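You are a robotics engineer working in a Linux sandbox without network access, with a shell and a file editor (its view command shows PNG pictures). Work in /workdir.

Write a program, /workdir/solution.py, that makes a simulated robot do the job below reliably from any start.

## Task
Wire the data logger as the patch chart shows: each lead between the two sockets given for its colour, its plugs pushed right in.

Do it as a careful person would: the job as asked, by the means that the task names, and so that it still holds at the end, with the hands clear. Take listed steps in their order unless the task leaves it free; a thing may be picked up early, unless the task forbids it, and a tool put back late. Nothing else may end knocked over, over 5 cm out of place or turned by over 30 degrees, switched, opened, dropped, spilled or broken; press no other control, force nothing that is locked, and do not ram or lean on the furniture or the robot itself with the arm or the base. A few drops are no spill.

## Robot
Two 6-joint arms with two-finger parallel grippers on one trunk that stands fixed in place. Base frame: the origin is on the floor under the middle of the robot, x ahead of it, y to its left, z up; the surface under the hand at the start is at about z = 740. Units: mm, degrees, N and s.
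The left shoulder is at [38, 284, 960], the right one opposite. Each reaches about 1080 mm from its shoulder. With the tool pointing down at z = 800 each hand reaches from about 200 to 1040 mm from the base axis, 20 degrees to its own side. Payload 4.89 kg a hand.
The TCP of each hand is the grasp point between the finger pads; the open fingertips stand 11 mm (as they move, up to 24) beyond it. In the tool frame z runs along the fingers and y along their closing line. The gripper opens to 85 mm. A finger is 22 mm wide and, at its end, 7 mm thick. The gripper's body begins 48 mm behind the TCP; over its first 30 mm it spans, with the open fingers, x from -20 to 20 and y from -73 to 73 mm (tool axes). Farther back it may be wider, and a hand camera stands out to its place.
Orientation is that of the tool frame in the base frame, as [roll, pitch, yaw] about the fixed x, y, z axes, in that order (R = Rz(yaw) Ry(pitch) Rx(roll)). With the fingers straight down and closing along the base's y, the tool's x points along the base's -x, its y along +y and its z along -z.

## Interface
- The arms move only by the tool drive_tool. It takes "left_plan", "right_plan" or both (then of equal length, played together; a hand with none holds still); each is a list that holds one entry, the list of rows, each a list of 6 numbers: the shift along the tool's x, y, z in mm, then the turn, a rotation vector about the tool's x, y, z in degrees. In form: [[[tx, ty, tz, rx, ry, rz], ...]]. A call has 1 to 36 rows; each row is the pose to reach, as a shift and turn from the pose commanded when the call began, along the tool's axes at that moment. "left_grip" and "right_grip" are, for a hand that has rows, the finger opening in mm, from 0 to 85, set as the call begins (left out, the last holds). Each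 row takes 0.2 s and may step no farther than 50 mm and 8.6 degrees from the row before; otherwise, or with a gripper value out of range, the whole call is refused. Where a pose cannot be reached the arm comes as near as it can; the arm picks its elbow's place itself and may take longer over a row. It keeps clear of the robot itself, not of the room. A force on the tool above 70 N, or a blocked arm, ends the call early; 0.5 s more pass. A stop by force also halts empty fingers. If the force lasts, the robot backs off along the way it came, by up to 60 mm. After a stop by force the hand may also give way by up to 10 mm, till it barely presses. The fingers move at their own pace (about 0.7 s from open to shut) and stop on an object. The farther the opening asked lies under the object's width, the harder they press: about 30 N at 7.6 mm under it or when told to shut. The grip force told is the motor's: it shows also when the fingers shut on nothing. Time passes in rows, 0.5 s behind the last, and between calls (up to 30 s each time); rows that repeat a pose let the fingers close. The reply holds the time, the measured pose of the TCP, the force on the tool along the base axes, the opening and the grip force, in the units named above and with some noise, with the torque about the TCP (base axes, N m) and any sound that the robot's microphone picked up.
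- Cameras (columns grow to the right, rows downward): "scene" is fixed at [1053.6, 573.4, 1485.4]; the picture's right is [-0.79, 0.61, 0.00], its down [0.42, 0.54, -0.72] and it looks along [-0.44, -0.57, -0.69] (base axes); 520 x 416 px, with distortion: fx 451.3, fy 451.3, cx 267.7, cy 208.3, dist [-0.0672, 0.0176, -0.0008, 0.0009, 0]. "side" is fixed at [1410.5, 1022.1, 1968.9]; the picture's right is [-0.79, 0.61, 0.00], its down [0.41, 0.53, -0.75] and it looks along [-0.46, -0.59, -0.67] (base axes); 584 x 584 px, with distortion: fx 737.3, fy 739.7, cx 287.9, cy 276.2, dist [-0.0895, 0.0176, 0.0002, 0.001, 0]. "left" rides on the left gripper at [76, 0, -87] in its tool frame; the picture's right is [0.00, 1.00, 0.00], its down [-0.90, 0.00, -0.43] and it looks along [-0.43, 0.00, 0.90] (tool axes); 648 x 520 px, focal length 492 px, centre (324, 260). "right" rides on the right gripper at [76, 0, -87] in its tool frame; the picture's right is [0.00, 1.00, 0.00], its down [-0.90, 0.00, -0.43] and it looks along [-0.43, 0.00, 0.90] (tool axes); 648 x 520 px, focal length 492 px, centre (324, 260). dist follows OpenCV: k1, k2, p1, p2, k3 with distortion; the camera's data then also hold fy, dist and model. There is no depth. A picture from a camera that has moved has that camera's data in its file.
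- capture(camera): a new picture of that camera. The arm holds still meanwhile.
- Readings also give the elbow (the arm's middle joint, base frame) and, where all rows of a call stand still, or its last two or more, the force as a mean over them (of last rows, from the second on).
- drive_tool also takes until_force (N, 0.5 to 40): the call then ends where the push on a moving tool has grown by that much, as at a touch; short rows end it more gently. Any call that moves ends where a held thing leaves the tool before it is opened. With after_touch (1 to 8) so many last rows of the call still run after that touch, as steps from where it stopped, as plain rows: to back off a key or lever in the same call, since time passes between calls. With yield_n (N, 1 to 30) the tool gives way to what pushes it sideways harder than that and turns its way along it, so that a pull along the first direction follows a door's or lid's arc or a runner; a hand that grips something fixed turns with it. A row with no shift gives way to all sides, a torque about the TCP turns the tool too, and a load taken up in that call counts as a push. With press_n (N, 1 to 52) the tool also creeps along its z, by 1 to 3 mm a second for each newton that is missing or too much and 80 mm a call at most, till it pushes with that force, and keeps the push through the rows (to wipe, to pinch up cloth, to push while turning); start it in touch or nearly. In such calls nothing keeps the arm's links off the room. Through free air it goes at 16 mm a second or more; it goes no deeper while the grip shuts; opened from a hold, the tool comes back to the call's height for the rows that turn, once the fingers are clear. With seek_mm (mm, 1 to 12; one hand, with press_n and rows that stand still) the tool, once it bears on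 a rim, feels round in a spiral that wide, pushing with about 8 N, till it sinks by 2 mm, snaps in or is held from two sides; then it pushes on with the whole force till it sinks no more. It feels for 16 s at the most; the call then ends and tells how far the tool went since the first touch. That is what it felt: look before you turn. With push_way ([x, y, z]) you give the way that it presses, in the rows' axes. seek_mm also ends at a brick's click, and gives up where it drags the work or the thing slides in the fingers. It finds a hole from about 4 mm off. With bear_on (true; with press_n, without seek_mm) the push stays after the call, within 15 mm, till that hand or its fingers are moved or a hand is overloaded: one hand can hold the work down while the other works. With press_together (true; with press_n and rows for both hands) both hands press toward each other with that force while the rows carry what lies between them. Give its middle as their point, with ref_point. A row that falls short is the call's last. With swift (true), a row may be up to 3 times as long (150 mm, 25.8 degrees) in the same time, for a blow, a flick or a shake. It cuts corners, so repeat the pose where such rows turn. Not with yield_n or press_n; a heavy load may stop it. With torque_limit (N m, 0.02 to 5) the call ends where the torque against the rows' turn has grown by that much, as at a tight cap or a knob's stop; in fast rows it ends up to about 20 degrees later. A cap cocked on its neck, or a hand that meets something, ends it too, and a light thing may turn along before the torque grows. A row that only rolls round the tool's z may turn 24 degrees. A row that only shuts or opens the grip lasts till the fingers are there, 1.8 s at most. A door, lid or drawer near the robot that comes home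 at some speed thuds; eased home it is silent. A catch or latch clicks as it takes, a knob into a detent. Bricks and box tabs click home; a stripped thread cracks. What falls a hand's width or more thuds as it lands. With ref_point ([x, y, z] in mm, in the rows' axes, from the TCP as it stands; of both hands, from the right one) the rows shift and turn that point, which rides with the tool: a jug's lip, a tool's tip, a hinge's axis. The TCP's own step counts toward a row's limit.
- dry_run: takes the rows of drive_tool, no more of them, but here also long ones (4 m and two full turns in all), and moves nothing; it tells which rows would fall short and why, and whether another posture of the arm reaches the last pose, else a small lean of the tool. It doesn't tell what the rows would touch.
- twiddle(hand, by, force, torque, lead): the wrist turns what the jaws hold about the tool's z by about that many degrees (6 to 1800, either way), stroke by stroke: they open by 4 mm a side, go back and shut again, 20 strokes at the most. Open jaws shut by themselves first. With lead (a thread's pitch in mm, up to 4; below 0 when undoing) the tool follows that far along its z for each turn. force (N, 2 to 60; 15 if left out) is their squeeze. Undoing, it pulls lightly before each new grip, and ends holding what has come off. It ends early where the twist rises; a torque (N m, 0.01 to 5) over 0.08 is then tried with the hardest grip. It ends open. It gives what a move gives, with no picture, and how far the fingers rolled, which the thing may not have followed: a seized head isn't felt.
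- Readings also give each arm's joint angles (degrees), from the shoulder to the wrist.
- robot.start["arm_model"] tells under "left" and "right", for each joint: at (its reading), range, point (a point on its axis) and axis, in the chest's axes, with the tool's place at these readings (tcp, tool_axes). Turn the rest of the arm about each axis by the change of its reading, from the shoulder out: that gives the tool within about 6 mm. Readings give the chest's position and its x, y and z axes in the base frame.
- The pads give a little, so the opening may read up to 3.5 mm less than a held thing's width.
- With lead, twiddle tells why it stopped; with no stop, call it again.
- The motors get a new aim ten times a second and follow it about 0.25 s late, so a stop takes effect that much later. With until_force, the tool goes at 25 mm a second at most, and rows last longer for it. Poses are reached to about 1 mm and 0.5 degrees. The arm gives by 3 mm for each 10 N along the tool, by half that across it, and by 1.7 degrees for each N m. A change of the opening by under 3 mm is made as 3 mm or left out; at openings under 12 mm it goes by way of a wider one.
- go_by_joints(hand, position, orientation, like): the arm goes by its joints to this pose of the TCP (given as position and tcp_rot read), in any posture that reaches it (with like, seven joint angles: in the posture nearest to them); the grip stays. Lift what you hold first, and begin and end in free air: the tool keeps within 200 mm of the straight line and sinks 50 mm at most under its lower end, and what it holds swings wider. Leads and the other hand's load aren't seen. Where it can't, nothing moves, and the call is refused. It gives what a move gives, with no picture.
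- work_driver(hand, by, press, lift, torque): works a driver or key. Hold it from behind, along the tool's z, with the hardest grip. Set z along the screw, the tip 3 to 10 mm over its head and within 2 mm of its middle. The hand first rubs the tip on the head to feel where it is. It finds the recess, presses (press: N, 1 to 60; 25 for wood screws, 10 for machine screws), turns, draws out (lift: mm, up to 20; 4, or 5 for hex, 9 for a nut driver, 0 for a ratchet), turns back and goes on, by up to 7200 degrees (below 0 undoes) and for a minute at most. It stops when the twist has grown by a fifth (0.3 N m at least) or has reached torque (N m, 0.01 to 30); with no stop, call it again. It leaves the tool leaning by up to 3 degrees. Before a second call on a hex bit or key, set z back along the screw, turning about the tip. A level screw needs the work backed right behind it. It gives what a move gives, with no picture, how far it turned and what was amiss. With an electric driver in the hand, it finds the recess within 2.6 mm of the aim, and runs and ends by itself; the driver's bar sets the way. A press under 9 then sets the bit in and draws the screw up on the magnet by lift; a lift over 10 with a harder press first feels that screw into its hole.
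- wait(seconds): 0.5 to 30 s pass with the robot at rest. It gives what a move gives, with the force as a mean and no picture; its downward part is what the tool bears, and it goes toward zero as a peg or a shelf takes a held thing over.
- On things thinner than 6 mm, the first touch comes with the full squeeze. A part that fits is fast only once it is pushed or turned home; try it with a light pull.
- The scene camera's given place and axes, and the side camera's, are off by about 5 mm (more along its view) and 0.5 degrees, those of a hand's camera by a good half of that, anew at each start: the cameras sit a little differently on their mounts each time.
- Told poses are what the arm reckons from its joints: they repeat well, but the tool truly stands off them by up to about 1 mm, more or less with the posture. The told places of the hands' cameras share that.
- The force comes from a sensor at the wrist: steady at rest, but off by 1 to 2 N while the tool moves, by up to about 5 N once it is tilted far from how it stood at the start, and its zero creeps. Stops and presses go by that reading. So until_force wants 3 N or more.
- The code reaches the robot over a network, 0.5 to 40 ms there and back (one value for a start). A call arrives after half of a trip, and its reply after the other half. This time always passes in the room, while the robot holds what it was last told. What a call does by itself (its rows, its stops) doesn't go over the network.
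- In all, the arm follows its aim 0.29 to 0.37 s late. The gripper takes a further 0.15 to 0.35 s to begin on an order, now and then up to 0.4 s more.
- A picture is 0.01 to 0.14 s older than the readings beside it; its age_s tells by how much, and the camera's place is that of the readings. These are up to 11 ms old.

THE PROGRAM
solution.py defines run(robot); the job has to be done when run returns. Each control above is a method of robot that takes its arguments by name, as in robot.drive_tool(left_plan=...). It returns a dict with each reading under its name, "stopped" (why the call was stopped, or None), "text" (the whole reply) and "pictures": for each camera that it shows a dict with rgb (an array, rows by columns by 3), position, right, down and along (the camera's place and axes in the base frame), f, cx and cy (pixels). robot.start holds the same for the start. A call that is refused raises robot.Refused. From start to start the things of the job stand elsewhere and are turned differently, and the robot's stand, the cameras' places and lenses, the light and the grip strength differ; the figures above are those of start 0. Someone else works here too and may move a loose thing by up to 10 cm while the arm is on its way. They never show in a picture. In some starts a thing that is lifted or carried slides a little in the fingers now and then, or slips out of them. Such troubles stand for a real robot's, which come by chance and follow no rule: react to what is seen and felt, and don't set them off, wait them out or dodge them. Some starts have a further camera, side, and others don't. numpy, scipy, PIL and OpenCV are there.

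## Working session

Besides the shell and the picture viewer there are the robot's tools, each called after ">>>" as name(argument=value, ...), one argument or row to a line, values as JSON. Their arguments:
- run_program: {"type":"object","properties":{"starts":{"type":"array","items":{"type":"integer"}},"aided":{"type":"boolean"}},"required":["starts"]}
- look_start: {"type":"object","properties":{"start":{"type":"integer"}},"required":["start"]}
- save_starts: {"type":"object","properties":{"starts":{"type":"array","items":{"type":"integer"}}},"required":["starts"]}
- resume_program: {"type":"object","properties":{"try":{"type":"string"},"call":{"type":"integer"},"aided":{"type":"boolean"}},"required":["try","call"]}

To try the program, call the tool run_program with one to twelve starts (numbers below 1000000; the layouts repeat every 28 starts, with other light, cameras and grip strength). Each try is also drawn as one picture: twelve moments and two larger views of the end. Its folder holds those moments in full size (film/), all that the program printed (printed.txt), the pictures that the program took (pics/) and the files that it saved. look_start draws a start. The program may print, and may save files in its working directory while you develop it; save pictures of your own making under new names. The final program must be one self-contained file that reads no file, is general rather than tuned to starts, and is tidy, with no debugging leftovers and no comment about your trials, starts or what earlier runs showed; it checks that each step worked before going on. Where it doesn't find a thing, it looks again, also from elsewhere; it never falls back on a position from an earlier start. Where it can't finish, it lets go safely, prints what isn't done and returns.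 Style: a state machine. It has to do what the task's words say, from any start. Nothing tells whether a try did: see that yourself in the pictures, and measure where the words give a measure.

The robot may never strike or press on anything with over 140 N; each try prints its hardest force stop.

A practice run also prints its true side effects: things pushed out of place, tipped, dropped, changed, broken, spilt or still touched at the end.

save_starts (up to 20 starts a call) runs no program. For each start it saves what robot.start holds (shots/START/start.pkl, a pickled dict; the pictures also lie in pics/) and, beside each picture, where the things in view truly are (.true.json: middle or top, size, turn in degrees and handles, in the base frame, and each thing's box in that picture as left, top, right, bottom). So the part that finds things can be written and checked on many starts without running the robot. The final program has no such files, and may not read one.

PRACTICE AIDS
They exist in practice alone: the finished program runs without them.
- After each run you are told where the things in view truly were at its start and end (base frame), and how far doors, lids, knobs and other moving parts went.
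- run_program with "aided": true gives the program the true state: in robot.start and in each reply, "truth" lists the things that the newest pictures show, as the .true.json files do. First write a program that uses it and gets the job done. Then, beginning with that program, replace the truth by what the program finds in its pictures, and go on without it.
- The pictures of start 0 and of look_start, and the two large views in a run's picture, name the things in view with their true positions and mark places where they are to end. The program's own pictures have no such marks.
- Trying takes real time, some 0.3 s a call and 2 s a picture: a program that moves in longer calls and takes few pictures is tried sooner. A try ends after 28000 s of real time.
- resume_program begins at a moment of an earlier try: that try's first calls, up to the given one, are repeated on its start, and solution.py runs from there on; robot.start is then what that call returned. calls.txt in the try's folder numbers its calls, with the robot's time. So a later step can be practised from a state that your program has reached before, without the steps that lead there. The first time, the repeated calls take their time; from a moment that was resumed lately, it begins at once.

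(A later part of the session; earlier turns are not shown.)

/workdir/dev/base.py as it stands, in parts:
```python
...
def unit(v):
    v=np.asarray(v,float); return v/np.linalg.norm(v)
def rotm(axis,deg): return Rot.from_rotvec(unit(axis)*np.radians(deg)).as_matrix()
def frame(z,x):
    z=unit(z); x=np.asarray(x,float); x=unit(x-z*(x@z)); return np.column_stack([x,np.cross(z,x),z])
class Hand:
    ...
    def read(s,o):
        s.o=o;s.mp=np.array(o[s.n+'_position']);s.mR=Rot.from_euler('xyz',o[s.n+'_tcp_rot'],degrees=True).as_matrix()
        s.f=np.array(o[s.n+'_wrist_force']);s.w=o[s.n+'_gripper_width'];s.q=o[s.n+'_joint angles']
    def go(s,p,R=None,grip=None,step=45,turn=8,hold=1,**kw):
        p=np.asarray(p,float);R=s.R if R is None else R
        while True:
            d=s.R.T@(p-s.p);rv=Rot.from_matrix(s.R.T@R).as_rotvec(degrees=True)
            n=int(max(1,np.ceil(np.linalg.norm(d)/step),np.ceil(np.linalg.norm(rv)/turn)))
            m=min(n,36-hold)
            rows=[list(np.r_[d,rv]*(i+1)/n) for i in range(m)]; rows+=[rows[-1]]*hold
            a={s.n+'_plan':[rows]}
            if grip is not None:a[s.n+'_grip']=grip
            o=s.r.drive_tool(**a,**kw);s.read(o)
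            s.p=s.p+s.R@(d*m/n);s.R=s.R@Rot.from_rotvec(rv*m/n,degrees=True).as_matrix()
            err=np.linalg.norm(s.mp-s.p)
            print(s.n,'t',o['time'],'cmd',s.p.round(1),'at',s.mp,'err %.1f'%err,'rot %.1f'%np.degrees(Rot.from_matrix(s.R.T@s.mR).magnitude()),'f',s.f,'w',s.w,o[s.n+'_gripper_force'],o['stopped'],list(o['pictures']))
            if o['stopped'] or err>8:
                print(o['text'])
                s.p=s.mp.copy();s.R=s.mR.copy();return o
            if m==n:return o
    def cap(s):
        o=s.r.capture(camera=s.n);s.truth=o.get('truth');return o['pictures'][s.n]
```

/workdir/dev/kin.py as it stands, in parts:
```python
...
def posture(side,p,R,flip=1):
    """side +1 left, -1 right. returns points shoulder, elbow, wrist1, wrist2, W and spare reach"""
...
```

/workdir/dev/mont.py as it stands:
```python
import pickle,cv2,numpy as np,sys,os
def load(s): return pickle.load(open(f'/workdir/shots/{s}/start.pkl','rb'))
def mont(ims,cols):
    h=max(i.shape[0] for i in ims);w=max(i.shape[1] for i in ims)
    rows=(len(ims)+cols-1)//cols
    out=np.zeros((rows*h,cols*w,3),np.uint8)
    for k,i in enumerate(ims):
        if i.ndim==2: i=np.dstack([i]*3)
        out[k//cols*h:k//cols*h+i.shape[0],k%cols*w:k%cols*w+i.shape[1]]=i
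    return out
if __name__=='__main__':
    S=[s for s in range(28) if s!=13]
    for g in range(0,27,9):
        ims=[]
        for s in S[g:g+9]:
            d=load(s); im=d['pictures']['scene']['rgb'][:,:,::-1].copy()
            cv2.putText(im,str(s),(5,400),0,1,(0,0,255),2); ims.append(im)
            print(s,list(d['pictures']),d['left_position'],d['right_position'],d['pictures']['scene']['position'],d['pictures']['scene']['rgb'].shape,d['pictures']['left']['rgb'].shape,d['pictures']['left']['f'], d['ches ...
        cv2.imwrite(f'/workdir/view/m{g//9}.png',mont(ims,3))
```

View /workdir/view/a.png

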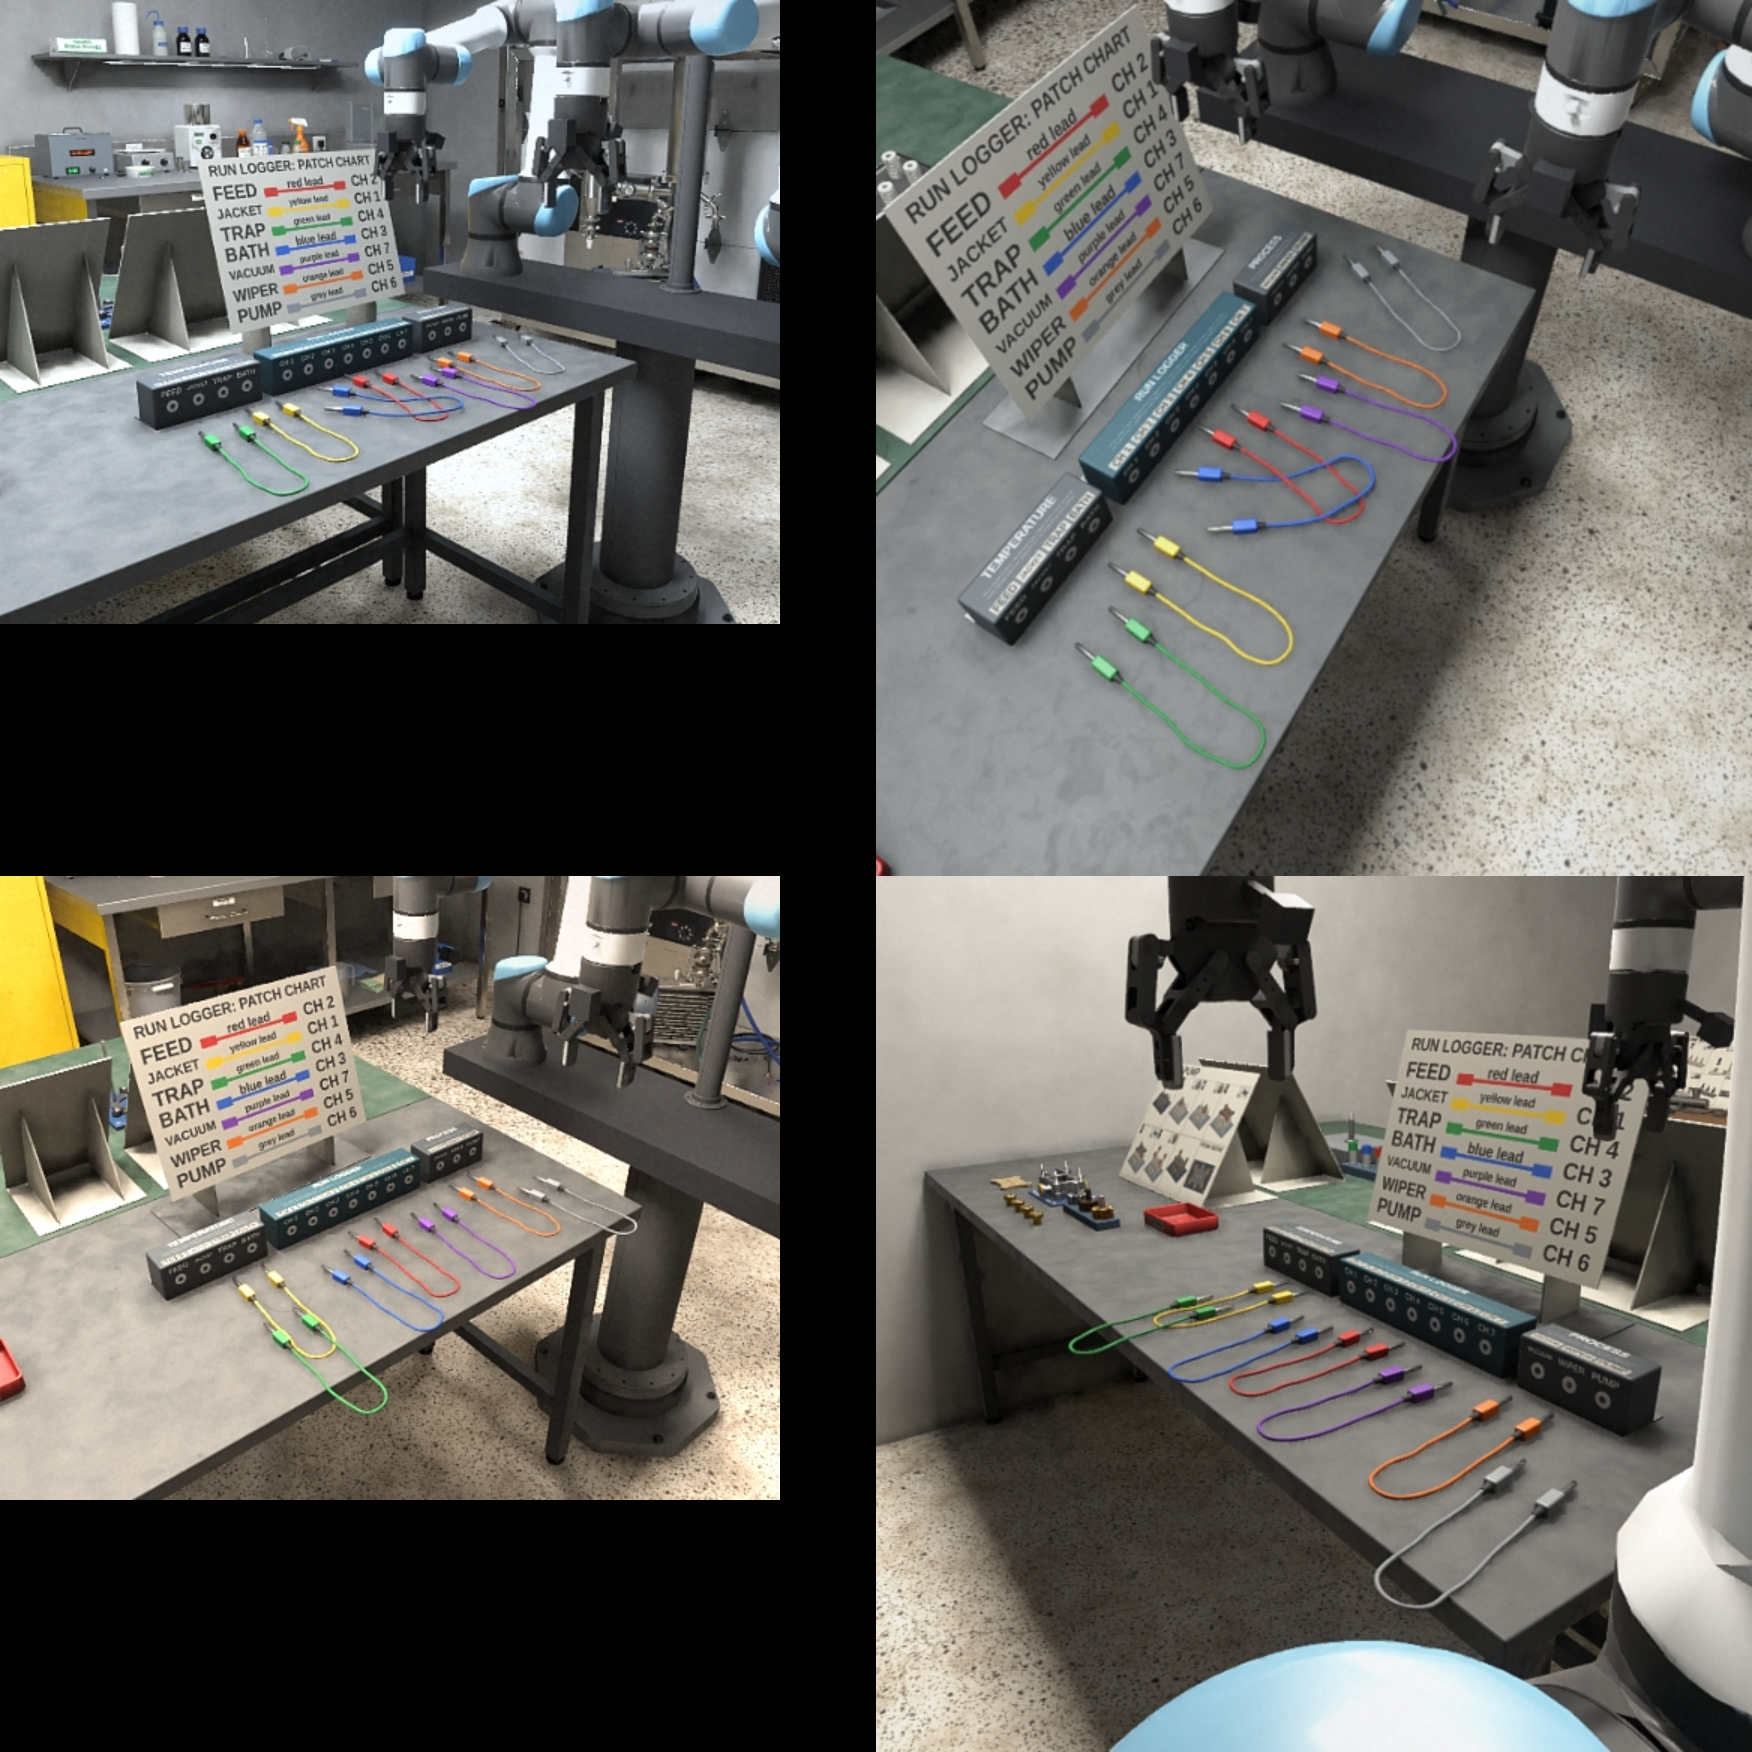

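```bash
cd /workdir; cat >> dev/base.py <<'E'
def tool(axis,pitch,roll=0):
    axis=unit(axis); up=unit(np.array([0,0,1.])-axis*axis[2]); up=rotm(axis,roll)@up
    a=np.radians(pitch)
    return frame(axis*np.sin(a)-up*np.cos(a),axis*np.cos(a)+up*np.sin(a))
E
python3 - <<'E'
import sys; sys.path.insert(0,'/workdir/dev')
from cam import *; from mont import *; from kin import *; from base import *
np.set_printoptions(linewidth=200,suppress=True)
print(tool([0,-1,0],0,30)[:,2])
for side,feed in [(1,(977,-89)),(1,(1025,-40)),(1,(1030,-189)),(-1,(1030,-189))]:
  for flip in (1,-1):
    print('side',side,feed,'flip',flip,'rows pitch -30..80, cols roll 0..90')
    for a in range(-30,90,10):
        row=[]
        for r in range(0,100,10):
            R=tool([0,-1,0],a,r); g=np.array([feed[0],feed[1]+20,772.]); p=g-R[:,2]*17
            row.append(posture(side,p,R,flip)['spare'])
        if flip==1 or a%30==0: print('%4d'%a,np.round(row).astype(int))
E
```

```text
[ 0.5       -0.        -0.8660254]
side 1 (977, -89) flip 1 rows pitch -30..80, cols roll 0..90
 -30 [-186 -151 -118  -91  -70  -59  -60  -75 -105 -146]
 -20 [-162 -124  -90  -61  -41  -30  -30  -44  -71 -106]
 -10 [-139  -99  -64  -35  -14   -2   -3  -15  -38  -71]
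   0 [-116  -77  -41  -12    9   21   21   10  -11  -41]
  10 [-95 -57 -22   6  27  38  38  28   9 -20]
  20 [-76 -40  -8  19  37  47  48  38  20  -7]
  30 [-60 -27   2  24  40  48  48  39  21  -4]
  40 [-47 -19   5  23  35  41  39  29  12 -11]
  50 [-39 -17   1  14  22  24  20  10  -6 -27]
  60 [-35 -20  -9  -2   0  -1  -8 -18 -33 -52]
  70 [-38 -32 -28 -28 -30 -35 -43 -54 -68 -84]
  80 [ -57  -59  -62  -67  -73  -80  -88  -98 -109 -121]
side 1 (977, -89) flip -1 rows pitch -30..80, cols roll 0..90
 -30 [-377 -348 -318 -288 -258 -230 -201 -171 -138 -106]
   0 [-315 -275 -234 -192 -150 -111  -74  -42  -16    3]
  30 [-259 -219 -178 -137  -96  -58  -24    5   28   43]
  60 [-225 -198 -169 -140 -112  -85  -60  -39  -21   -8]
side 1 (1025, -40) flip 1 rows pitch -30..80, cols roll 0..90
 -30 [-200 -163 -130 -102  -82  -71  -72  -87 -114 -151]
 -20 [-179 -139 -104  -75  -54  -43  -43  -56  -80 -113]
 -10 [-158 -117  -81  -51  -29  -17  -16  -27  -49  -80]
   0 [-138  -97  -60  -30   -8    4    6   -4  -24  -53]
  10 [-119  -79  -44  -14    7   19   21   12   -7  -34]
  20 [-103  -65  -32   -4   16   27   28   19    1  -25]
  30 [-89 -54 -25   0  16  25  25  17  -1 -25]
  40 [-78 -48 -23  -4  10  15  14   4 -13 -36]
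  50 [-70 -47 -28 -14  -5  -3  -7 -17 -34 -55]
  60 [-67 -51 -38 -30 -27 -29 -36 -47 -63 -83]
  70 [ -68  -60  -55  -54  -56  -62  -71  -84  -99 -116]
  80 [ -77  -79  -82  -88  -95 -104 -115 -127 -141 -155]
side 1 (1025, -40) flip -1 rows pitch -30..80, cols roll 0..90
 -30 [-393 -361 -329 -297 -266 -234 -203 -172 -141 -112]
   0 [-337 -295 -252 -209 -166 -125  -87  -54  -27   -9]
  30 [-288 -248 -206 -164 -123  -84  -49  -19    5   20]
  60 [-262 -236 -207 -179 -150 -122  -97  -74  -55  -40]
side 1 (1030, -189) flip 1 rows pitch -30..80, cols roll 0..90
 -30 [-289 -254 -222 -195 -174 -162 -161 -175 -205 -249]
 -20 [-263 -226 -192 -164 -143 -132 -132 -145 -172 -209]
 -10 [-237 -199 -165 -136 -115 -104 -104 -116 -139 -172]
   0 [-213 -174 -140 -112  -91  -80  -79  -90 -111 -141]
  10 [-189 -152 -119  -92  -72  -61  -61  -70  -89 -117]
  20 [-168 -133 -102  -77  -59  -50  -49  -58  -76 -101]
  30 [-150 -119  -91  -70  -54  -46  -47  -55  -72  -95]
  40 [-135 -109  -87  -69  -57  -52  -53  -62  -77  -99]
  50 [-126 -106  -89  -77  -69  -66  -70  -78  -93 -112]
  60 [-123 -110 -100  -93  -90  -90  -95 -104 -117 -134]
  70 [-129 -124 -121 -119 -120 -124 -130 -138 -150 -163]
  80 [-159 -159 -159 -161 -164 -169 -174 -181 -189 -199]
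side 1 (1030, -189) flip -1 rows pitch -30..80, cols roll 0..90
 -30 [-478 -450 -421 -393 -365 -339 -312 -283 -250 -213]
   0 [-412 -373 -333 -292 -253 -215 -179 -148 -121 -101]
  30 [-347 -308 -268 -228 -189 -152 -119  -90  -68  -53]
  60 [-303 -275 -247 -218 -191 -165 -142 -122 -106  -94]
side -1 (1030, -189) flip 1 rows pitch -30..80, cols roll 0..90
 -30 [-52 -14  19  47  66  76  76  66  47  20]
 -20 [-59 -18  19  49  71  84  85  77  58  30]
 -10 [-68 -25  14  46  70  83  86  78  59  31]
   0 [-79 -35   4  37  61  75  78  69  50  21]
  10 [-91 -48 -10  22  46  59  61  52  32   3]
  20 [-105  -63  -27    3   25   37   37   27    5  -24]
  30 [-119  -81  -47  -19    1   10    9   -4  -27  -58]
  40 [-134  -99  -69  -44  -26  -19  -22  -37  -63  -96]
  50 [-150 -120  -93  -70  -55  -48  -51  -69  -99 -138]
  60 [-168 -143 -120 -100  -85  -75  -75  -88 -122 -181]
  70 [-191 -172 -155 -140 -127 -116 -109 -105 -108 -188]
  80 [-225 -216 -208 -202 -198 -197 -200 -207 -218 -232]
side -1 (1030, -189) flip -1 rows pitch -30..80, cols roll 0..90
 -30 [-252 -212 -170 -127  -85  -44   -7   25   51   68]
   0 [-278 -234 -187 -140  -94  -49   -9   26   52   70]
  30 [-315 -280 -243 -206 -169 -132  -97  -64  -36  -14]
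  60 [-347 -331 -315 -299 -283 -268 -252 -231 -196 -143]
```

```bash
cd /workdir; sed -i "s/if o\['stopped'\] or err>8:/if o['stopped'] or err>25:/; s/                print(o\['text'\])/                pass/" dev/base.py; sed -i "s/o\['stopped'\],list(o\['pictures'\]))/(o['stopped'] or '')[:70],{k:v for k,v in o.items() if k not in s.r.start and 'allow' not in k})/" dev/base.py; cat > dev/ex4.py <<'E'
np.set_printoptions(suppress=True)
def plugs(L,col):
    return [(t['centre'],t['yaw'],t['tilt']) for t in L.truth if t['name']==col+' plug']
def run(robot):
    L=Hand(robot,'left');pics=[];A=30
    T=[t for t in robot.start['truth'] if t['name']=='red plug']
    def pick(c,yaw,A,dyaw=0,roll=0,grip=28):
        ax=np.array([-np.sin(np.radians(yaw)),np.cos(np.radians(yaw)),0]);R=tool(rotm([0,0,1],dyaw)@ax,A,roll)
        front=np.array(c)+5*ax
        corner=front-ax*23
        p=corner-R@[-11,0,23.5]
        low=min((R@[-11,s*(grip/2+7),23.5])[2] for s in (-1,1))
        p[2]=741.2-low
        L.go(p+[0,0,60],R,grip=grip);L.go(p,step=15);pics.append(L.cap())
        L.go(p,grip=0,hold=5);pics.append(L.cap())
        loc=R.T@(front-L.mp)
        L.go(p+[0,0,50],step=20);pics.append(L.cap())
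        return loc
    loc=pick([665,-9,747],166,A);print(plugs(L,'red'))
    ax=np.array([0,-1,0]);R=tool(ax,A);sock=np.array([734,-89,772.]);home=sock-R@loc
    L.go(home-ax*45+[0,0,25],R,step=25)
    for off in [(0,0),(2,0),(2.7,0),(3.5,0),(0,2),(0,2.7),(0,3.5),(0,-2),(0,-2.7),(0,-3.5),(-2.7,0)]:
        o=np.array([off[0],0,off[1]]);L.go(home-ax*35+o,R,step=15,hold=2)
        print('OFF',off);L.go(home-ax*18+o,step=3,until_force=10);print('   depth',(L.mp-home)@ax+30)
        L.go(L.mp-ax*(6+max(0,(L.mp-home)@ax+30)),step=5)
    o=np.array([3,0,3]);L.go(home-ax*32+o,R,step=15,hold=2)
    print('SEEK')
    r=robot.drive_tool(left_plan=[[[0]*6]*2],press_n=15,seek_mm=6,push_way=list(R.T@ax));print(r['text']);L.read(r);L.p=L.mp.copy();L.R=L.mR.copy()
    print('   depth',(L.mp-home)@ax+30);pics.append(L.cap());print(plugs(L,'red'))
    L.go(L.mp-ax*(10+max(0,(L.mp-home)@ax+30)),step=5);pics.append(L.cap());print(plugs(L,'red'))
    print('TILT')
    R2=rotm([1,0,0],6)@R;tip=loc+R.T@ax*30;p0=sock-R2@tip
    L.go(p0-ax*5,R2,step=10);L.go(p0+ax*42,step=3,until_force=30);print('   depth',(L.mp-p0)@ax);pics.append(L.cap());print(plugs(L,'red'))
    for k in range(4):
        L.go(L.p+ax*(11 if k==0 else 3),step=3,hold=2);print('   depth',(L.mp-p0)@ax)
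    pics.append(L.cap());print(plugs(L,'red'))
    L.go(L.mp);L.go(L.p,grip=28,hold=4);L.go(L.p+[0,10,50],step=20);pics.append(L.cap());print(plugs(L,'red'))
    print('ROLLED')
    loc=pick([974,39,747],-178,30,0,22,26);print(plugs(L,'green'))
    L.go(L.p-[0,0,50],step=20);L.go(L.p,grip=26,hold=4);L.go(L.p+[0,0,50]);pics.append(L.cap());print(plugs(L,'green'))
    print('YAWED')
    loc=pick([879,77,747],165,40,30,0,34);print(plugs(L,'yellow'))
    pickle.dump(pics,open('pics.pkl','wb'))
E
cat dev/base.py dev/ex4.py > solution.py
```

```text
(no output)
```

>>> run_program(
  starts=[0],
  aided=true,
)

```text
start 0: the program ran to its end; ended at 101 s after 76 calls; force stops 0; side effects: lg yellow lead a is still touched; picture: runs/007_start0/film.png
truly, at the start (base frame, mm): green lead middle [940.0, 157.0, 743.0]; green plug middle [974.0, 39.0, 747.0], turned -178.0 degrees; green plug middle [922.0, 39.0, 747.0], turned -176.0 degrees; yellow lead middle [877.0, 190.0, 742.0]; yellow plug middle [879.0, 77.0, 747.0], turned 165.0 degrees; yellow plug middle [828.0, 72.0, 747.0], turned 170.0 degrees; blue lead middle [771.0, 100.0, 743.0]; blue plug middle [767.0, -21.0, 747.0], turned 165.0 degrees; blue plug middle [716.0, -8.0, 747.0], turned 165.0 degrees; red lead middle [667.0, 112.0, 743.0]; red plug middle [665.0, -9.0, 747.0], turned 166.0 degrees; red plug middle [614.0, 3.0, 747.0], turned 166.0 degrees; purple lead middle [548.0, 83.0, 743.0]; purple plug middle [572.0, -36.0, 747.0], turned 179.0 degrees; purple plug middle [520.0, -35.0, 747.0], turned 179.0 degrees; orange lead middle [496.0, 181.0, 743.0]
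truly, at the end (base frame, mm): green lead middle [932.0, 156.0, 743.0]; green plug middle [974.0, 39.0, 747.0], turned -173.0 degrees; green plug middle [922.0, 39.0, 747.0], turned -174.0 degrees; yellow lead middle [869.0, 185.0, 752.0]; yellow plug middle [888.0, 73.0, 796.0], turned -165.0 degrees; yellow plug middle [828.0, 72.0, 747.0], turned 170.0 degrees; blue lead middle [771.0, 100.0, 743.0]; blue plug middle [767.0, -21.0, 747.0], turned 165.0 degrees; blue plug middle [716.0, -8.0, 747.0], turned 165.0 degrees; red lead middle [714.0, 75.0, 750.0]; red plug middle [734.0, -62.0, 771.0], turned -180.0 degrees; red plug middle [612.0, 2.0, 747.0], turned 148.0 degrees; purple lead middle [548.0, 83.0, 743.0]; purple plug middle [572.0, -36.0, 747.0], turned 179.0 degrees; purple plug middle [520.0, -35.0, 747.0], turned 179.0 degrees; orange lead middle [496.0, 181.0, 743.0]
1.12, 3.12], 'right_mean force': [-0.13, -0.09, 0.63]}
   depth 8.865511819012681
left t 76.2 cmd [734.1 -62.5 797.2] at [734.6 -51.9 796.4] err 10.6 rot 0.9 f [-3.9 30.2  1.8] w 14.1 29.2  {'left_mean force': [-4.26, 31.39, 1.53], 'right_mean force': [-0.19, 0.0, 0.76]}
   depth 16.16551181901268
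[([734.0, -62.0, 774.0], 180.0, 85), ([612.0, 2.0, 747.0], 148.0, 90)]
left t 77.4 cmd [734.6 -51.9 796.4] at [734.4 -52.1 795.8] err 0.7 rot 0.5 f [ 1.2  2.4 -0.7] w 14.1 29.8  {}
left t 79.5 cmd [734.6 -51.9 796.4] at [734.5 -52.  796.7] err 0.3 rot 0.5 f [0.4 0.6 1.1] w 27.9 0.1  {'left_mean force': [0.38, 0.87, 0.99], 'right_mean force': [-0.19, 0.15, 0.85]}
left t 81.0 cmd [734.6 -41.9 846.4] at [734.3 -41.8 846.7] err 0.4 rot 0.5 f [0.6 0.  0.5] w 27.9 0.0  {}
[([734.0, -62.0, 771.0], -180.0, 92), ([612.0, 2.0, 747.0], 148.0, 90)]
ROLLED
left t 83.1 cmd [963.6  58.9 832.7] at [963.1  58.1 832.1] err 1.1 rot 0.7 f [ 0.3 -0.1  2.2] w 24.9 0.1  {}
left t 84.8 cmd [963.6  58.9 772.7] at [963.7  57.9 772.1] err 1.1 rot 0.7 f [0.4 0.4 2.2] w 24.9 0.2  {}
left t 87.1 cmd [963.6  58.9 772.7] at [963.7  57.9 772.2] err 1.1 rot 0.7 f [0.3 0.1 2.3] w 15.6 29.6  {'left_mean force': [0.33, 0.13, 2.49], 'right_mean force': [-0.49, 0.27, 0.52]}
left t 88.6 cmd [963.6  58.9 822.7] at [963.5  57.7 822.2] err 1.3 rot 0.7 f [-0.3 -0.2  1.1] w 15.6 30.1  {}
[([973.0, 39.0, 797.0], -178.0, 90), ([922.0, 39.0, 747.0], -176.0, 90)]
left t 90.1 cmd [963.6  58.9 772.7] at [963.8  57.8 772.2] err 1.2 rot 0.7 f [ 0.4 -0.9  2.2] w 15.6 30.0  {}
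left t 92.2 cmd [963.6  58.9 772.7] at [963.8  57.8 772.2] err 1.2 rot 0.7 f [ 0.2 -0.5  2.2] w 26.0 0.1  {'left_mean force': [0.1, -0.68, 2.02], 'right_mean force': [-0.48, 0.3, 0.52]}
left t 93.5 cmd [963.6  58.9 822.7] at [963.6  57.8 822.2] err 1.2 rot 0.7 f [0.2 0.4 2.1] w 26.0 0.1  {}
[([973.0, 38.0, 747.0], -178.0, 90), ([922.0, 39.0, 747.0], -176.0, 90)]
YAWED
left t 95.2 cmd [881.9 100.8 826.3] at [881.7 100.3 825.8] err 0.8 rot 0.8 f [-0.7  0.6  1.7] w 34.0 0.0  {}
left t 97.2 cmd [881.9 100.8 766.3] at [881.9  99.6 765.5] err 1.5 rot 0.8 f [-0.3  0.2  2.2] w 34.0 0.0  {}
left t 99.5 cmd [881.9 100.8 766.3] at [882.1  99.8 766. ] err 1.1 rot 0.9 f [0.1 0.6 4.8] w 14.1 29.7  {'left_mean force': [-0.09, 0.62, 3.89], 'right_mean force': [-0.44, 0.41, 0.66]}
left t 101.0 cmd [881.9 100.8 816.3] at [882.   99.8 815.1] err 1.6 rot 0.6 f [-0.3  0.5  1.1] w 14.1 29.9  {}
[([888.0, 73.0, 796.0], -165.0, 89), ([828.0, 72.0, 747.0], 170.0, 90)]
```

```bash
cd /workdir; cut -c1-230 runs/007_start0/printed.txt | grep -v "^right_\|^chest\|joint\|elbow"
```

```text
left t 3.1 cmd [669.9  10.6 827.1] at [669.3  11.2 826.9] err 0.8 rot 0.4 f [-0.2  0.2  1. ] w 27.9 0.1  {}
left t 4.8 cmd [669.9  10.6 767.1] at [669.7  11.  766.8] err 0.5 rot 0.2 f [0.  1.1 0.9] w 27.9 0.0  {}
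left t 7.2 cmd [669.9  10.6 767.1] at [669.7  11.1 766.8] err 0.6 rot 0.3 f [0.3 1.2 0.6] w 14.1 30.0  {'left_mean force': [0.05, 1.18, 0.91], 'right_mean force': [0.32, -0.24, 0.15]}
left t 8.7 cmd [669.9  10.6 817.1] at [669.7  11.2 817.2] err 0.6 rot 0.3 f [-0.4  0.5  0.8] w 14.1 29.7  {}
[([664.0, -9.0, 797.0], 166.0, 90), ([614.0, 3.0, 747.0], 166.0, 90)]
left t 10.2 cmd [733.7 -18.4 816.8] at [733.2 -18.3 816.7] err 0.5 rot 0.2 f [-0.4  1.   1. ] w 14.1 29.9  {}
left t 11.7 cmd [733.7 -28.4 791.8] at [733.3 -28.3 791.5] err 0.5 rot 0.2 f [-0.7  0.3  1.2] w 14.1 30.0  {'left_mean force': [-0.44, 0.32, 1.05], 'right_mean force': [0.3, -0.27, 0.14]}
OFF (0, 0)
left t 13.8 cmd [733.7 -45.4 791.8] at [734.2 -43.3 791.9] err 2.1 rot 0.3 f [0.8 5.7 0.9] w 14.1 29.6  {}
   depth 9.939977007465984
left t 15.5 cmd [734.2 -27.4 791.9] at [733.7 -27.5 791.3] err 0.8 rot 0.2 f [-0.5  0.2  1.1] w 14.1 29.6  {}
left t 16.8 cmd [735.7 -28.4 791.8] at [735.4 -28.8 791.3] err 0.7 rot 0.2 f [-0.7  0.5  0.8] w 14.1 29.2  {'left_mean force': [-0.56, 0.53, 1.05], 'right_mean force': [0.26, -0.28, 0.14]}
OFF (2, 0)
left t 18.9 cmd [735.7 -45.4 791.8] at [734.9 -43.5 791.6] err 2.0 rot 0.4 f [-2.1  6.9  2. ] w 14.1 29.5  {}
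   depth 10.139977007465987
left t 20.6 cmd [734.9 -27.4 791.6] at [734.5 -26.9 791.4] err 0.6 rot 0.2 f [0.4 0.3 0.2] w 14.1 29.9  {}
left t 21.9 cmd [736.4 -28.4 791.8] at [736.4 -28.2 791.3] err 0.5 rot 0.2 f [0.1 0.5 0.4] w 14.1 29.2  {'left_mean force': [-0.08, 0.45, 0.54], 'right_mean force': [0.23, -0.27, 0.13]}
OFF (2.7, 0)
left t 23.4 cmd [736.4 -45.4 791.8] at [736.1 -34.2 791.5] err 11.2 rot 0.5 f [0.2 0.1 1.4] w 14.1 29.7 stopped in row 5 (left hand): the force on the tool changed by as much {'stopped in row 5 (left hand)': "the force on the tool
   depth 0.8399770074659898
left t 24.7 cmd [736.1 -27.4 791.5] at [735.8 -28.  791.3] err 0.7 rot 0.6 f [-0.3  0.2  1.6] w 14.1 30.2  {}
left t 26.0 cmd [737.2 -28.4 791.8] at [736.5 -28.7 791.3] err 0.9 rot 0.7 f [0.1 0.1 1. ] w 14.1 29.7  {'left_mean force': [0.04, 0.37, 1.05], 'right_mean force': [0.19, -0.34, 0.22]}
OFF (3.5, 0)
left t 27.5 cmd [737.2 -45.4 791.8] at [737.3 -32.5 792.1] err 12.9 rot 0.7 f [-0.3  1.4  1. ] w 14.1 29.9 stopped in row 5 (left hand): the force on the tool changed by as much {'stopped in row 5 (left hand)': "the force on the t
   depth -0.860022992534013
left t 28.8 cmd [737.3 -26.5 792.1] at [737.4 -26.2 791.9] err 0.4 rot 0.5 f [-0.8  0.7  1.2] w 14.1 29.8  {}
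left t 30.1 cmd [733.7 -28.4 793.8] at [733.7 -28.2 793.4] err 0.4 rot 0.6 f [-0.1  0.4  0.4] w 14.1 30.6  {'left_mean force': [-0.1, 0.52, 0.49], 'right_mean force': [0.01, -0.15, 0.25]}
OFF (0, 2)
left t 31.7 cmd [733.7 -45.4 793.8] at [733.8 -34.9 792.9] err 10.5 rot 0.5 f [ 0.2  0.  -0.1] w 14.1 30.1 stopped in row 5 (left hand): the force on the tool changed by as much {'stopped in row 5 (left hand)': "the force on the t
   depth 1.5399770074659855
left t 33.0 cmd [733.8 -27.4 792.9] at [733.5 -27.2 793.2] err 0.5 rot 0.9 f [-0.5  0.2  0.4] w 14.1 29.9  {}
left t 34.3 cmd [733.7 -28.4 794.5] at [734.1 -27.9 795. ] err 0.8 rot 0.7 f [ 0.  -0.1  0.9] w 14.1 29.7  {'left_mean force': [0.15, 0.08, 0.98], 'right_mean force': [-0.01, -0.14, 0.25]}
OFF (0, 2.7)
left t 35.9 cmd [733.7 -45.4 794.5] at [733.5 -33.9 793.9] err 11.5 rot 0.4 f [0.3 0.5 0.4] w 14.1 30.0 stopped in row 6 (left hand): the force on the tool changed by as much {'stopped in row 6 (left hand)': "the force on the tool
   depth 0.5399770074659855
left t 37.2 cmd [733.5 -27.4 793.9] at [733.3 -27.8 795.1] err 1.3 rot 0.6 f [-0.3  0.7  0.5] w 14.1 29.8  {}
left t 38.5 cmd [733.7 -28.4 795.3] at [734.2 -28.3 796.1] err 0.9 rot 0.8 f [-1.3  0.1  0.7] w 14.1 30.0  {'left_mean force': [-0.99, 0.15, 0.82], 'right_mean force': [-0.25, -0.16, 0.22]}
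OFF (0, 3.5)
left t 40.0 cmd [733.7 -45.4 795.3] at [733.7 -33.6 794.9] err 11.8 rot 0.4 f [ 0.7  1.7 -1.3] w 14.1 29.6 stopped in row 5 (left hand): the force on the tool changed by as much {'stopped in row 5 (left hand)': "the force on the t
   depth 0.23997700746598838
left t 41.4 cmd [733.7 -27.4 794.9] at [733.5 -27.5 796.5] err 1.6 rot 0.7 f [-0.2 -0.1  0.8] w 14.1 29.6  {}
left t 42.6 cmd [733.7 -28.4 789.8] at [733.8 -29.  791.4] err 1.7 rot 0.6 f [-0.7  0.6  1.4] w 14.1 30.3  {'left_mean force': [-0.53, 0.33, 1.11], 'right_mean force': [-0.18, -0.19, 0.39]}
OFF (0, -2)
left t 44.7 cmd [733.7 -45.4 789.8] at [734.  -43.6 792.5] err 3.2 rot 0.5 f [0.6 7.4 3.8] w 14.1 29.9  {}
   depth 10.239977007465988
left t 46.4 cmd [734.  -27.4 792.5] at [734.  -27.9 793.5] err 1.1 rot 0.6 f [-0.8  0.4  0.9] w 14.1 29.5  {}
left t 47.7 cmd [733.7 -28.4 789.1] at [733.5 -28.7 790.5] err 1.5 rot 0.6 f [0.  0.8 1.4] w 14.1 29.7  {'left_mean force': [-0.01, 0.45, 1.37], 'right_mean force': [-0.2, -0.23, 0.37]}
OFF (0, -2.7)
left t 49.8 cmd [733.7 -45.4 789.1] at [734.4 -43.8 792.1] err 3.5 rot 0.6 f [-0.6  7.1  3.1] w 14.1 30.2  {}
   depth 10.439977007465984
left t 51.5 cmd [734.4 -27.4 792.1] at [734.8 -27.6 793.2] err 1.2 rot 0.6 f [-0.8  0.4  1. ] w 14.1 30.2  {}
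left t 52.8 cmd [733.7 -28.4 788.3] at [734.1 -28.2 790.1] err 1.9 rot 0.6 f [0.3 0.8 1.3] w 14.1 29.9  {'left_mean force': [0.01, 0.59, 1.32], 'right_mean force': [-0.22, 0.01, 0.29]}
OFF (0, -3.5)
left t 54.4 cmd [733.7 -45.4 788.3] at [734.4 -34.2 790.8] err 11.5 rot 0.6 f [0.1 0.9 1. ] w 14.1 30.4 stopped in row 5 (left hand): the force on the tool changed by as much {'stopped in row 5 (left hand)': "the force on the tool
   depth 0.8399770074659898
left t 55.7 cmd [734.4 -27.4 790.8] at [733.6 -27.4 789.4] err 1.6 rot 0.0 f [0.3 0.8 0.8] w 14.1 29.9  {}
left t 57.0 cmd [731.  -28.4 791.8] at [730.4 -28.4 791.1] err 0.9 rot 0.3 f [0.7 0.7 1. ] w 14.1 30.4  {'left_mean force': [0.63, 0.95, 0.97], 'right_mean force': [-0.46, 0.24, 0.38]}
OFF (-2.7, 0)
left t 58.5 cmd [731.  -45.4 791.8] at [730.9 -32.9 791.2] err 12.5 rot 0.6 f [0.4 1.8 1.6] w 14.1 30.1 stopped in row 5 (left hand): the force on the tool changed by as much {'stopped in row 5 (left hand)': "the force on the tool
   depth -0.46002299253401446
left t 59.8 cmd [730.9 -26.9 791.2] at [730.  -26.7 790.7] err 1.0 rot 0.8 f [ 0.2 -0.3  0.6] w 14.1 30.2  {}
left t 61.1 cmd [736.7 -31.4 794.8] at [736.1 -31.  794. ] err 1.1 rot 0.4 f [-0.4  0.   0.5] w 14.1 30.1  {'left_mean force': [-0.17, -0.01, 0.55], 'right_mean force': [-0.43, 0.2, 0.42]}
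SEEK
time: 64.3
left_position: [735.3, -47.8, 793.4]
left_tcp_rot: [179.1, -28.2, -90.7]
left_wrist_force: [-0.7, 2.8, 2.0]
left_mean force: [-1.63, 5.53, 0.25]
left_moment: [-0.03, 0.0, 0.06]
left_gripper_width: 14.1
left_gripper_force: 30.6
the left tool went since the first touch: [0.2, -12.9, 0.4]
stopped in row 2 (left hand): it sank and bears again, or is held from two sides; the commanded pose is now the measured one
   depth 14.439977007465984
[([734.0, -68.0, 773.0], 179.0, 88), ([612.0, 2.0, 747.0], 149.0, 90)]
left t 66.3 cmd [735.3 -23.4 793.4] at [735.6 -23.8 793.7] err 0.6 rot 0.1 f [-0.2 -0.1  1.2] w 14.1 29.6  {}
[([735.0, -44.0, 773.0], 179.0, 87), ([612.0, 2.0, 747.0], 148.0, 90)]
TILT
left t 67.4 cmd [733.7 -30.7 797.5] at [734.2 -31.1 797.8] err 0.7 rot 0.4 f [0.3 1.  0.1] w 14.1 29.2  {}
left t 69.8 cmd [733.7 -77.7 797.5] at [734.1 -42.5 797.2] err 35.2 rot 0.5 f [0.5 2.8 0. ] w 14.1 29.5 stopped in row 10 (left hand): the force on the tool changed by as muc {'stopped in row 10 (left hand)': "the force on the too
   depth 6.76551181901268
[([734.0, -61.0, 775.0], -180.0, 84), ([612.0, 2.0, 747.0], 148.0, 90)]
left t 71.8 cmd [734.1 -53.5 797.2] at [734.2 -42.7 797.2] err 10.8 rot 0.3 f [-6.2 32.   2.5] w 14.1 30.3  {'left_mean force': [-6.15, 31.46, 2.52], 'right_mean force': [-0.13, -0.04, 0.64]}
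   depth 6.965511819012683
left t 73.2 cmd [734.1 -56.5 797.2] at [734.2 -43.  797.4] err 13.5 rot 0.8 f [-5.9 37.2  2.8] w 14.1 29.8  {'left_mean force': [-6.01, 36.83, 2.84], 'right_mean force': [-0.13, -0.04, 0.63]}
   depth 7.26551181901268
left t 74.7 cmd [734.1 -59.5 797.2] at [734.2 -44.6 797.2] err 14.9 rot 1.4 f [-8.4 41.   3.1] w 14.1 30.0  {'left_mean force': [-8.48, 41.12, 3.12], 'right_mean force': [-0.13, -0.09, 0.63]}
   depth 8.865511819012681
left t 76.2 cmd [734.1 -62.5 797.2] at [734.6 -51.9 796.4] err 10.6 rot 0.9 f [-3.9 30.2  1.8] w 14.1 29.2  {'left_mean force': [-4.26, 31.39, 1.53], 'right_mean force': [-0.19, 0.0, 0.76]}
   depth 16.16551181901268
[([734.0, -62.0, 774.0], 180.0, 85), ([612.0, 2.0, 747.0], 148.0, 90)]
left t 77.4 cmd [734.6 -51.9 796.4] at [734.4 -52.1 795.8] err 0.7 rot 0.5 f [ 1.2  2.4 -0.7] w 14.1 29.8  {}
left t 79.5 cmd [734.6 -51.9 796.4] at [734.5 -52.  796.7] err 0.3 rot 0.5 f [0.4 0.6 1.1] w 27.9 0.1  {'left_mean force': [0.38, 0.87, 0.99], 'right_mean force': [-0.19, 0.15, 0.85]}
left t 81.0 cmd [734.6 -41.9 846.4] at [734.3 -41.8 846.7] err 0.4 rot 0.5 f [0.6 0.  0.5] w 27.9 0.0  {}
[([734.0, -62.0, 771.0], -180.0, 92), ([612.0, 2.0, 747.0], 148.0, 90)]
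ROLLED
left t 83.1 cmd [963.6  58.9 832.7] at [963.1  58.1 832.1] err 1.1 rot 0.7 f [ 0.3 -0.1  2.2] w 24.9 0.1  {}
left t 84.8 cmd [963.6  58.9 772.7] at [963.7  57.9 772.1] err 1.1 rot 0.7 f [0.4 0.4 2.2] w 24.9 0.2  {}
left t 87.1 cmd [963.6  58.9 772.7] at [963.7  57.9 772.2] err 1.1 rot 0.7 f [0.3 0.1 2.3] w 15.6 29.6  {'left_mean force': [0.33, 0.13, 2.49], 'right_mean force': [-0.49, 0.27, 0.52]}
left t 88.6 cmd [963.6  58.9 822.7] at [963.5  57.7 822.2] err 1.3 rot 0.7 f [-0.3 -0.2  1.1] w 15.6 30.1  {}
[([973.0, 39.0, 797.0], -178.0, 90), ([922.0, 39.0, 747.0], -176.0, 90)]
left t 90.1 cmd [963.6  58.9 772.7] at [963.8  57.8 772.2] err 1.2 rot 0.7 f [ 0.4 -0.9  2.2] w 15.6 30.0  {}
left t 92.2 cmd [963.6  58.9 772.7] at [963.8  57.8 772.2] err 1.2 rot 0.7 f [ 0.2 -0.5  2.2] w 26.0 0.1  {'left_mean force': [0.1, -0.68, 2.02], 'right_mean force': [-0.48, 0.3, 0.52]}
left t 93.5 cmd [963.6  58.9 822.7] at [963.6  57.8 822.2] err 1.2 rot 0.7 f [0.2 0.4 2.1] w 26.0 0.1  {}
[([973.0, 38.0, 747.0], -178.0, 90), ([922.0, 39.0, 747.0], -176.0, 90)]
YAWED
left t 95.2 cmd [881.9 100.8 826.3] at [881.7 100.3 825.8] err 0.8 rot 0.8 f [-0.7  0.6  1.7] w 34.0 0.0  {}
left t 97.2 cmd [881.9 100.8 766.3] at [881.9  99.6 765.5] err 1.5 rot 0.8 f [-0.3  0.2  2.2] w 34.0 0.0  {}
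left t 99.5 cmd [881.9 100.8 766.3] at [882.1  99.8 766. ] err 1.1 rot 0.9 f [0.1 0.6 4.8] w 14.1 29.7  {'left_mean force': [-0.09, 0.62, 3.89], 'right_mean force': [-0.44, 0.41, 0.66]}
left t 101.0 cmd [881.9 100.8 816.3] at [882.   99.8 815.1] err 1.6 rot 0.6 f [-0.3  0.5  1.1] w 14.1 29.9  {}
[([888.0, 73.0, 796.0], -165.0, 89), ([828.0, 72.0, 747.0], 170.0, 90)]
```

```bash
cd /workdir; python3 - <<'E'
import sys; sys.path.insert(0,'/workdir/dev')
from mont import *
ims=[pickle.load(open(f'runs/006_start{s}/pics.pkl','rb'))[5]['rgb'][:,:,::-1] for s in (4,7,20,26,8,1,17,22)]
ims.append(pickle.load(open(f'runs/006_start20/pics.pkl','rb'))[7]['rgb'][:,:,::-1])
cv2.imwrite('/workdir/view/a.png',mont(ims,3))
for s in range(28):
    if s==13: continue
    d=load(s); print(s,[ (c,int(np.median(d['pictures'][c]['rgb'])),int(d['pictures'][c]['rgb'].mean())) for c in ('left','right')],end=' | ')
E
```

```text
0 [('left', 135, 141), ('right', 123, 115)] | 1 [('left', 145, 143), ('right', 152, 137)] | 2 [('left', 143, 143), ('right', 139, 128)] | 3 [('left', 143, 144), ('right', 131, 125)] | 4 [('left', 125, 130), ('right', 148, 136)] | 5 [('left', 140, 143), ('right', 134, 122)] | 6 [('left', 151, 150), ('right', 131, 131)] | 7 [('left', 132, 132), ('right', 153, 137)] | 8 [('left', 153, 149), ('right', 121, 112)] | 9 [('left', 127, 128), ('right', 138, 127)] | 10 [('left', 172, 168), ('right', 141, 129)] | 11 [('left', 162, 158), ('right', 124, 114)] | 12 [('left', 129, 127), ('right', 152, 137)] | 14 [('left', 133, 132), ('right', 134, 119)] | 15 [('left', 147, 138), ('right', 125, 112)] | 16 [('left', 129, 128), ('right', 132, 122)] | 17 [('left', 127, 127), ('right', 157, 142)] | 18 [('left', 161, 160), ('right', 139, 130)] | 19 [('left', 130, 129), ('right', 136, 125)]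 | 20 [('left', 221, 197), ('right', 128, 119)] | 21 [('left', 147, 152), ('right', 128, 122)] | 22 [('left', 128, 130), ('right', 137, 127)] | 23 [('left', 151, 151), ('right', 137, 121)] | 24 [('left', 143, 137), ('right', 148, 135)] | 25 [('left', 138, 140), ('right', 162, 145)] | 26 [('left', 139, 142), ('right', 156, 139)] | 27 [('left', 137, 140), ('right', 136, 130)] | 
```

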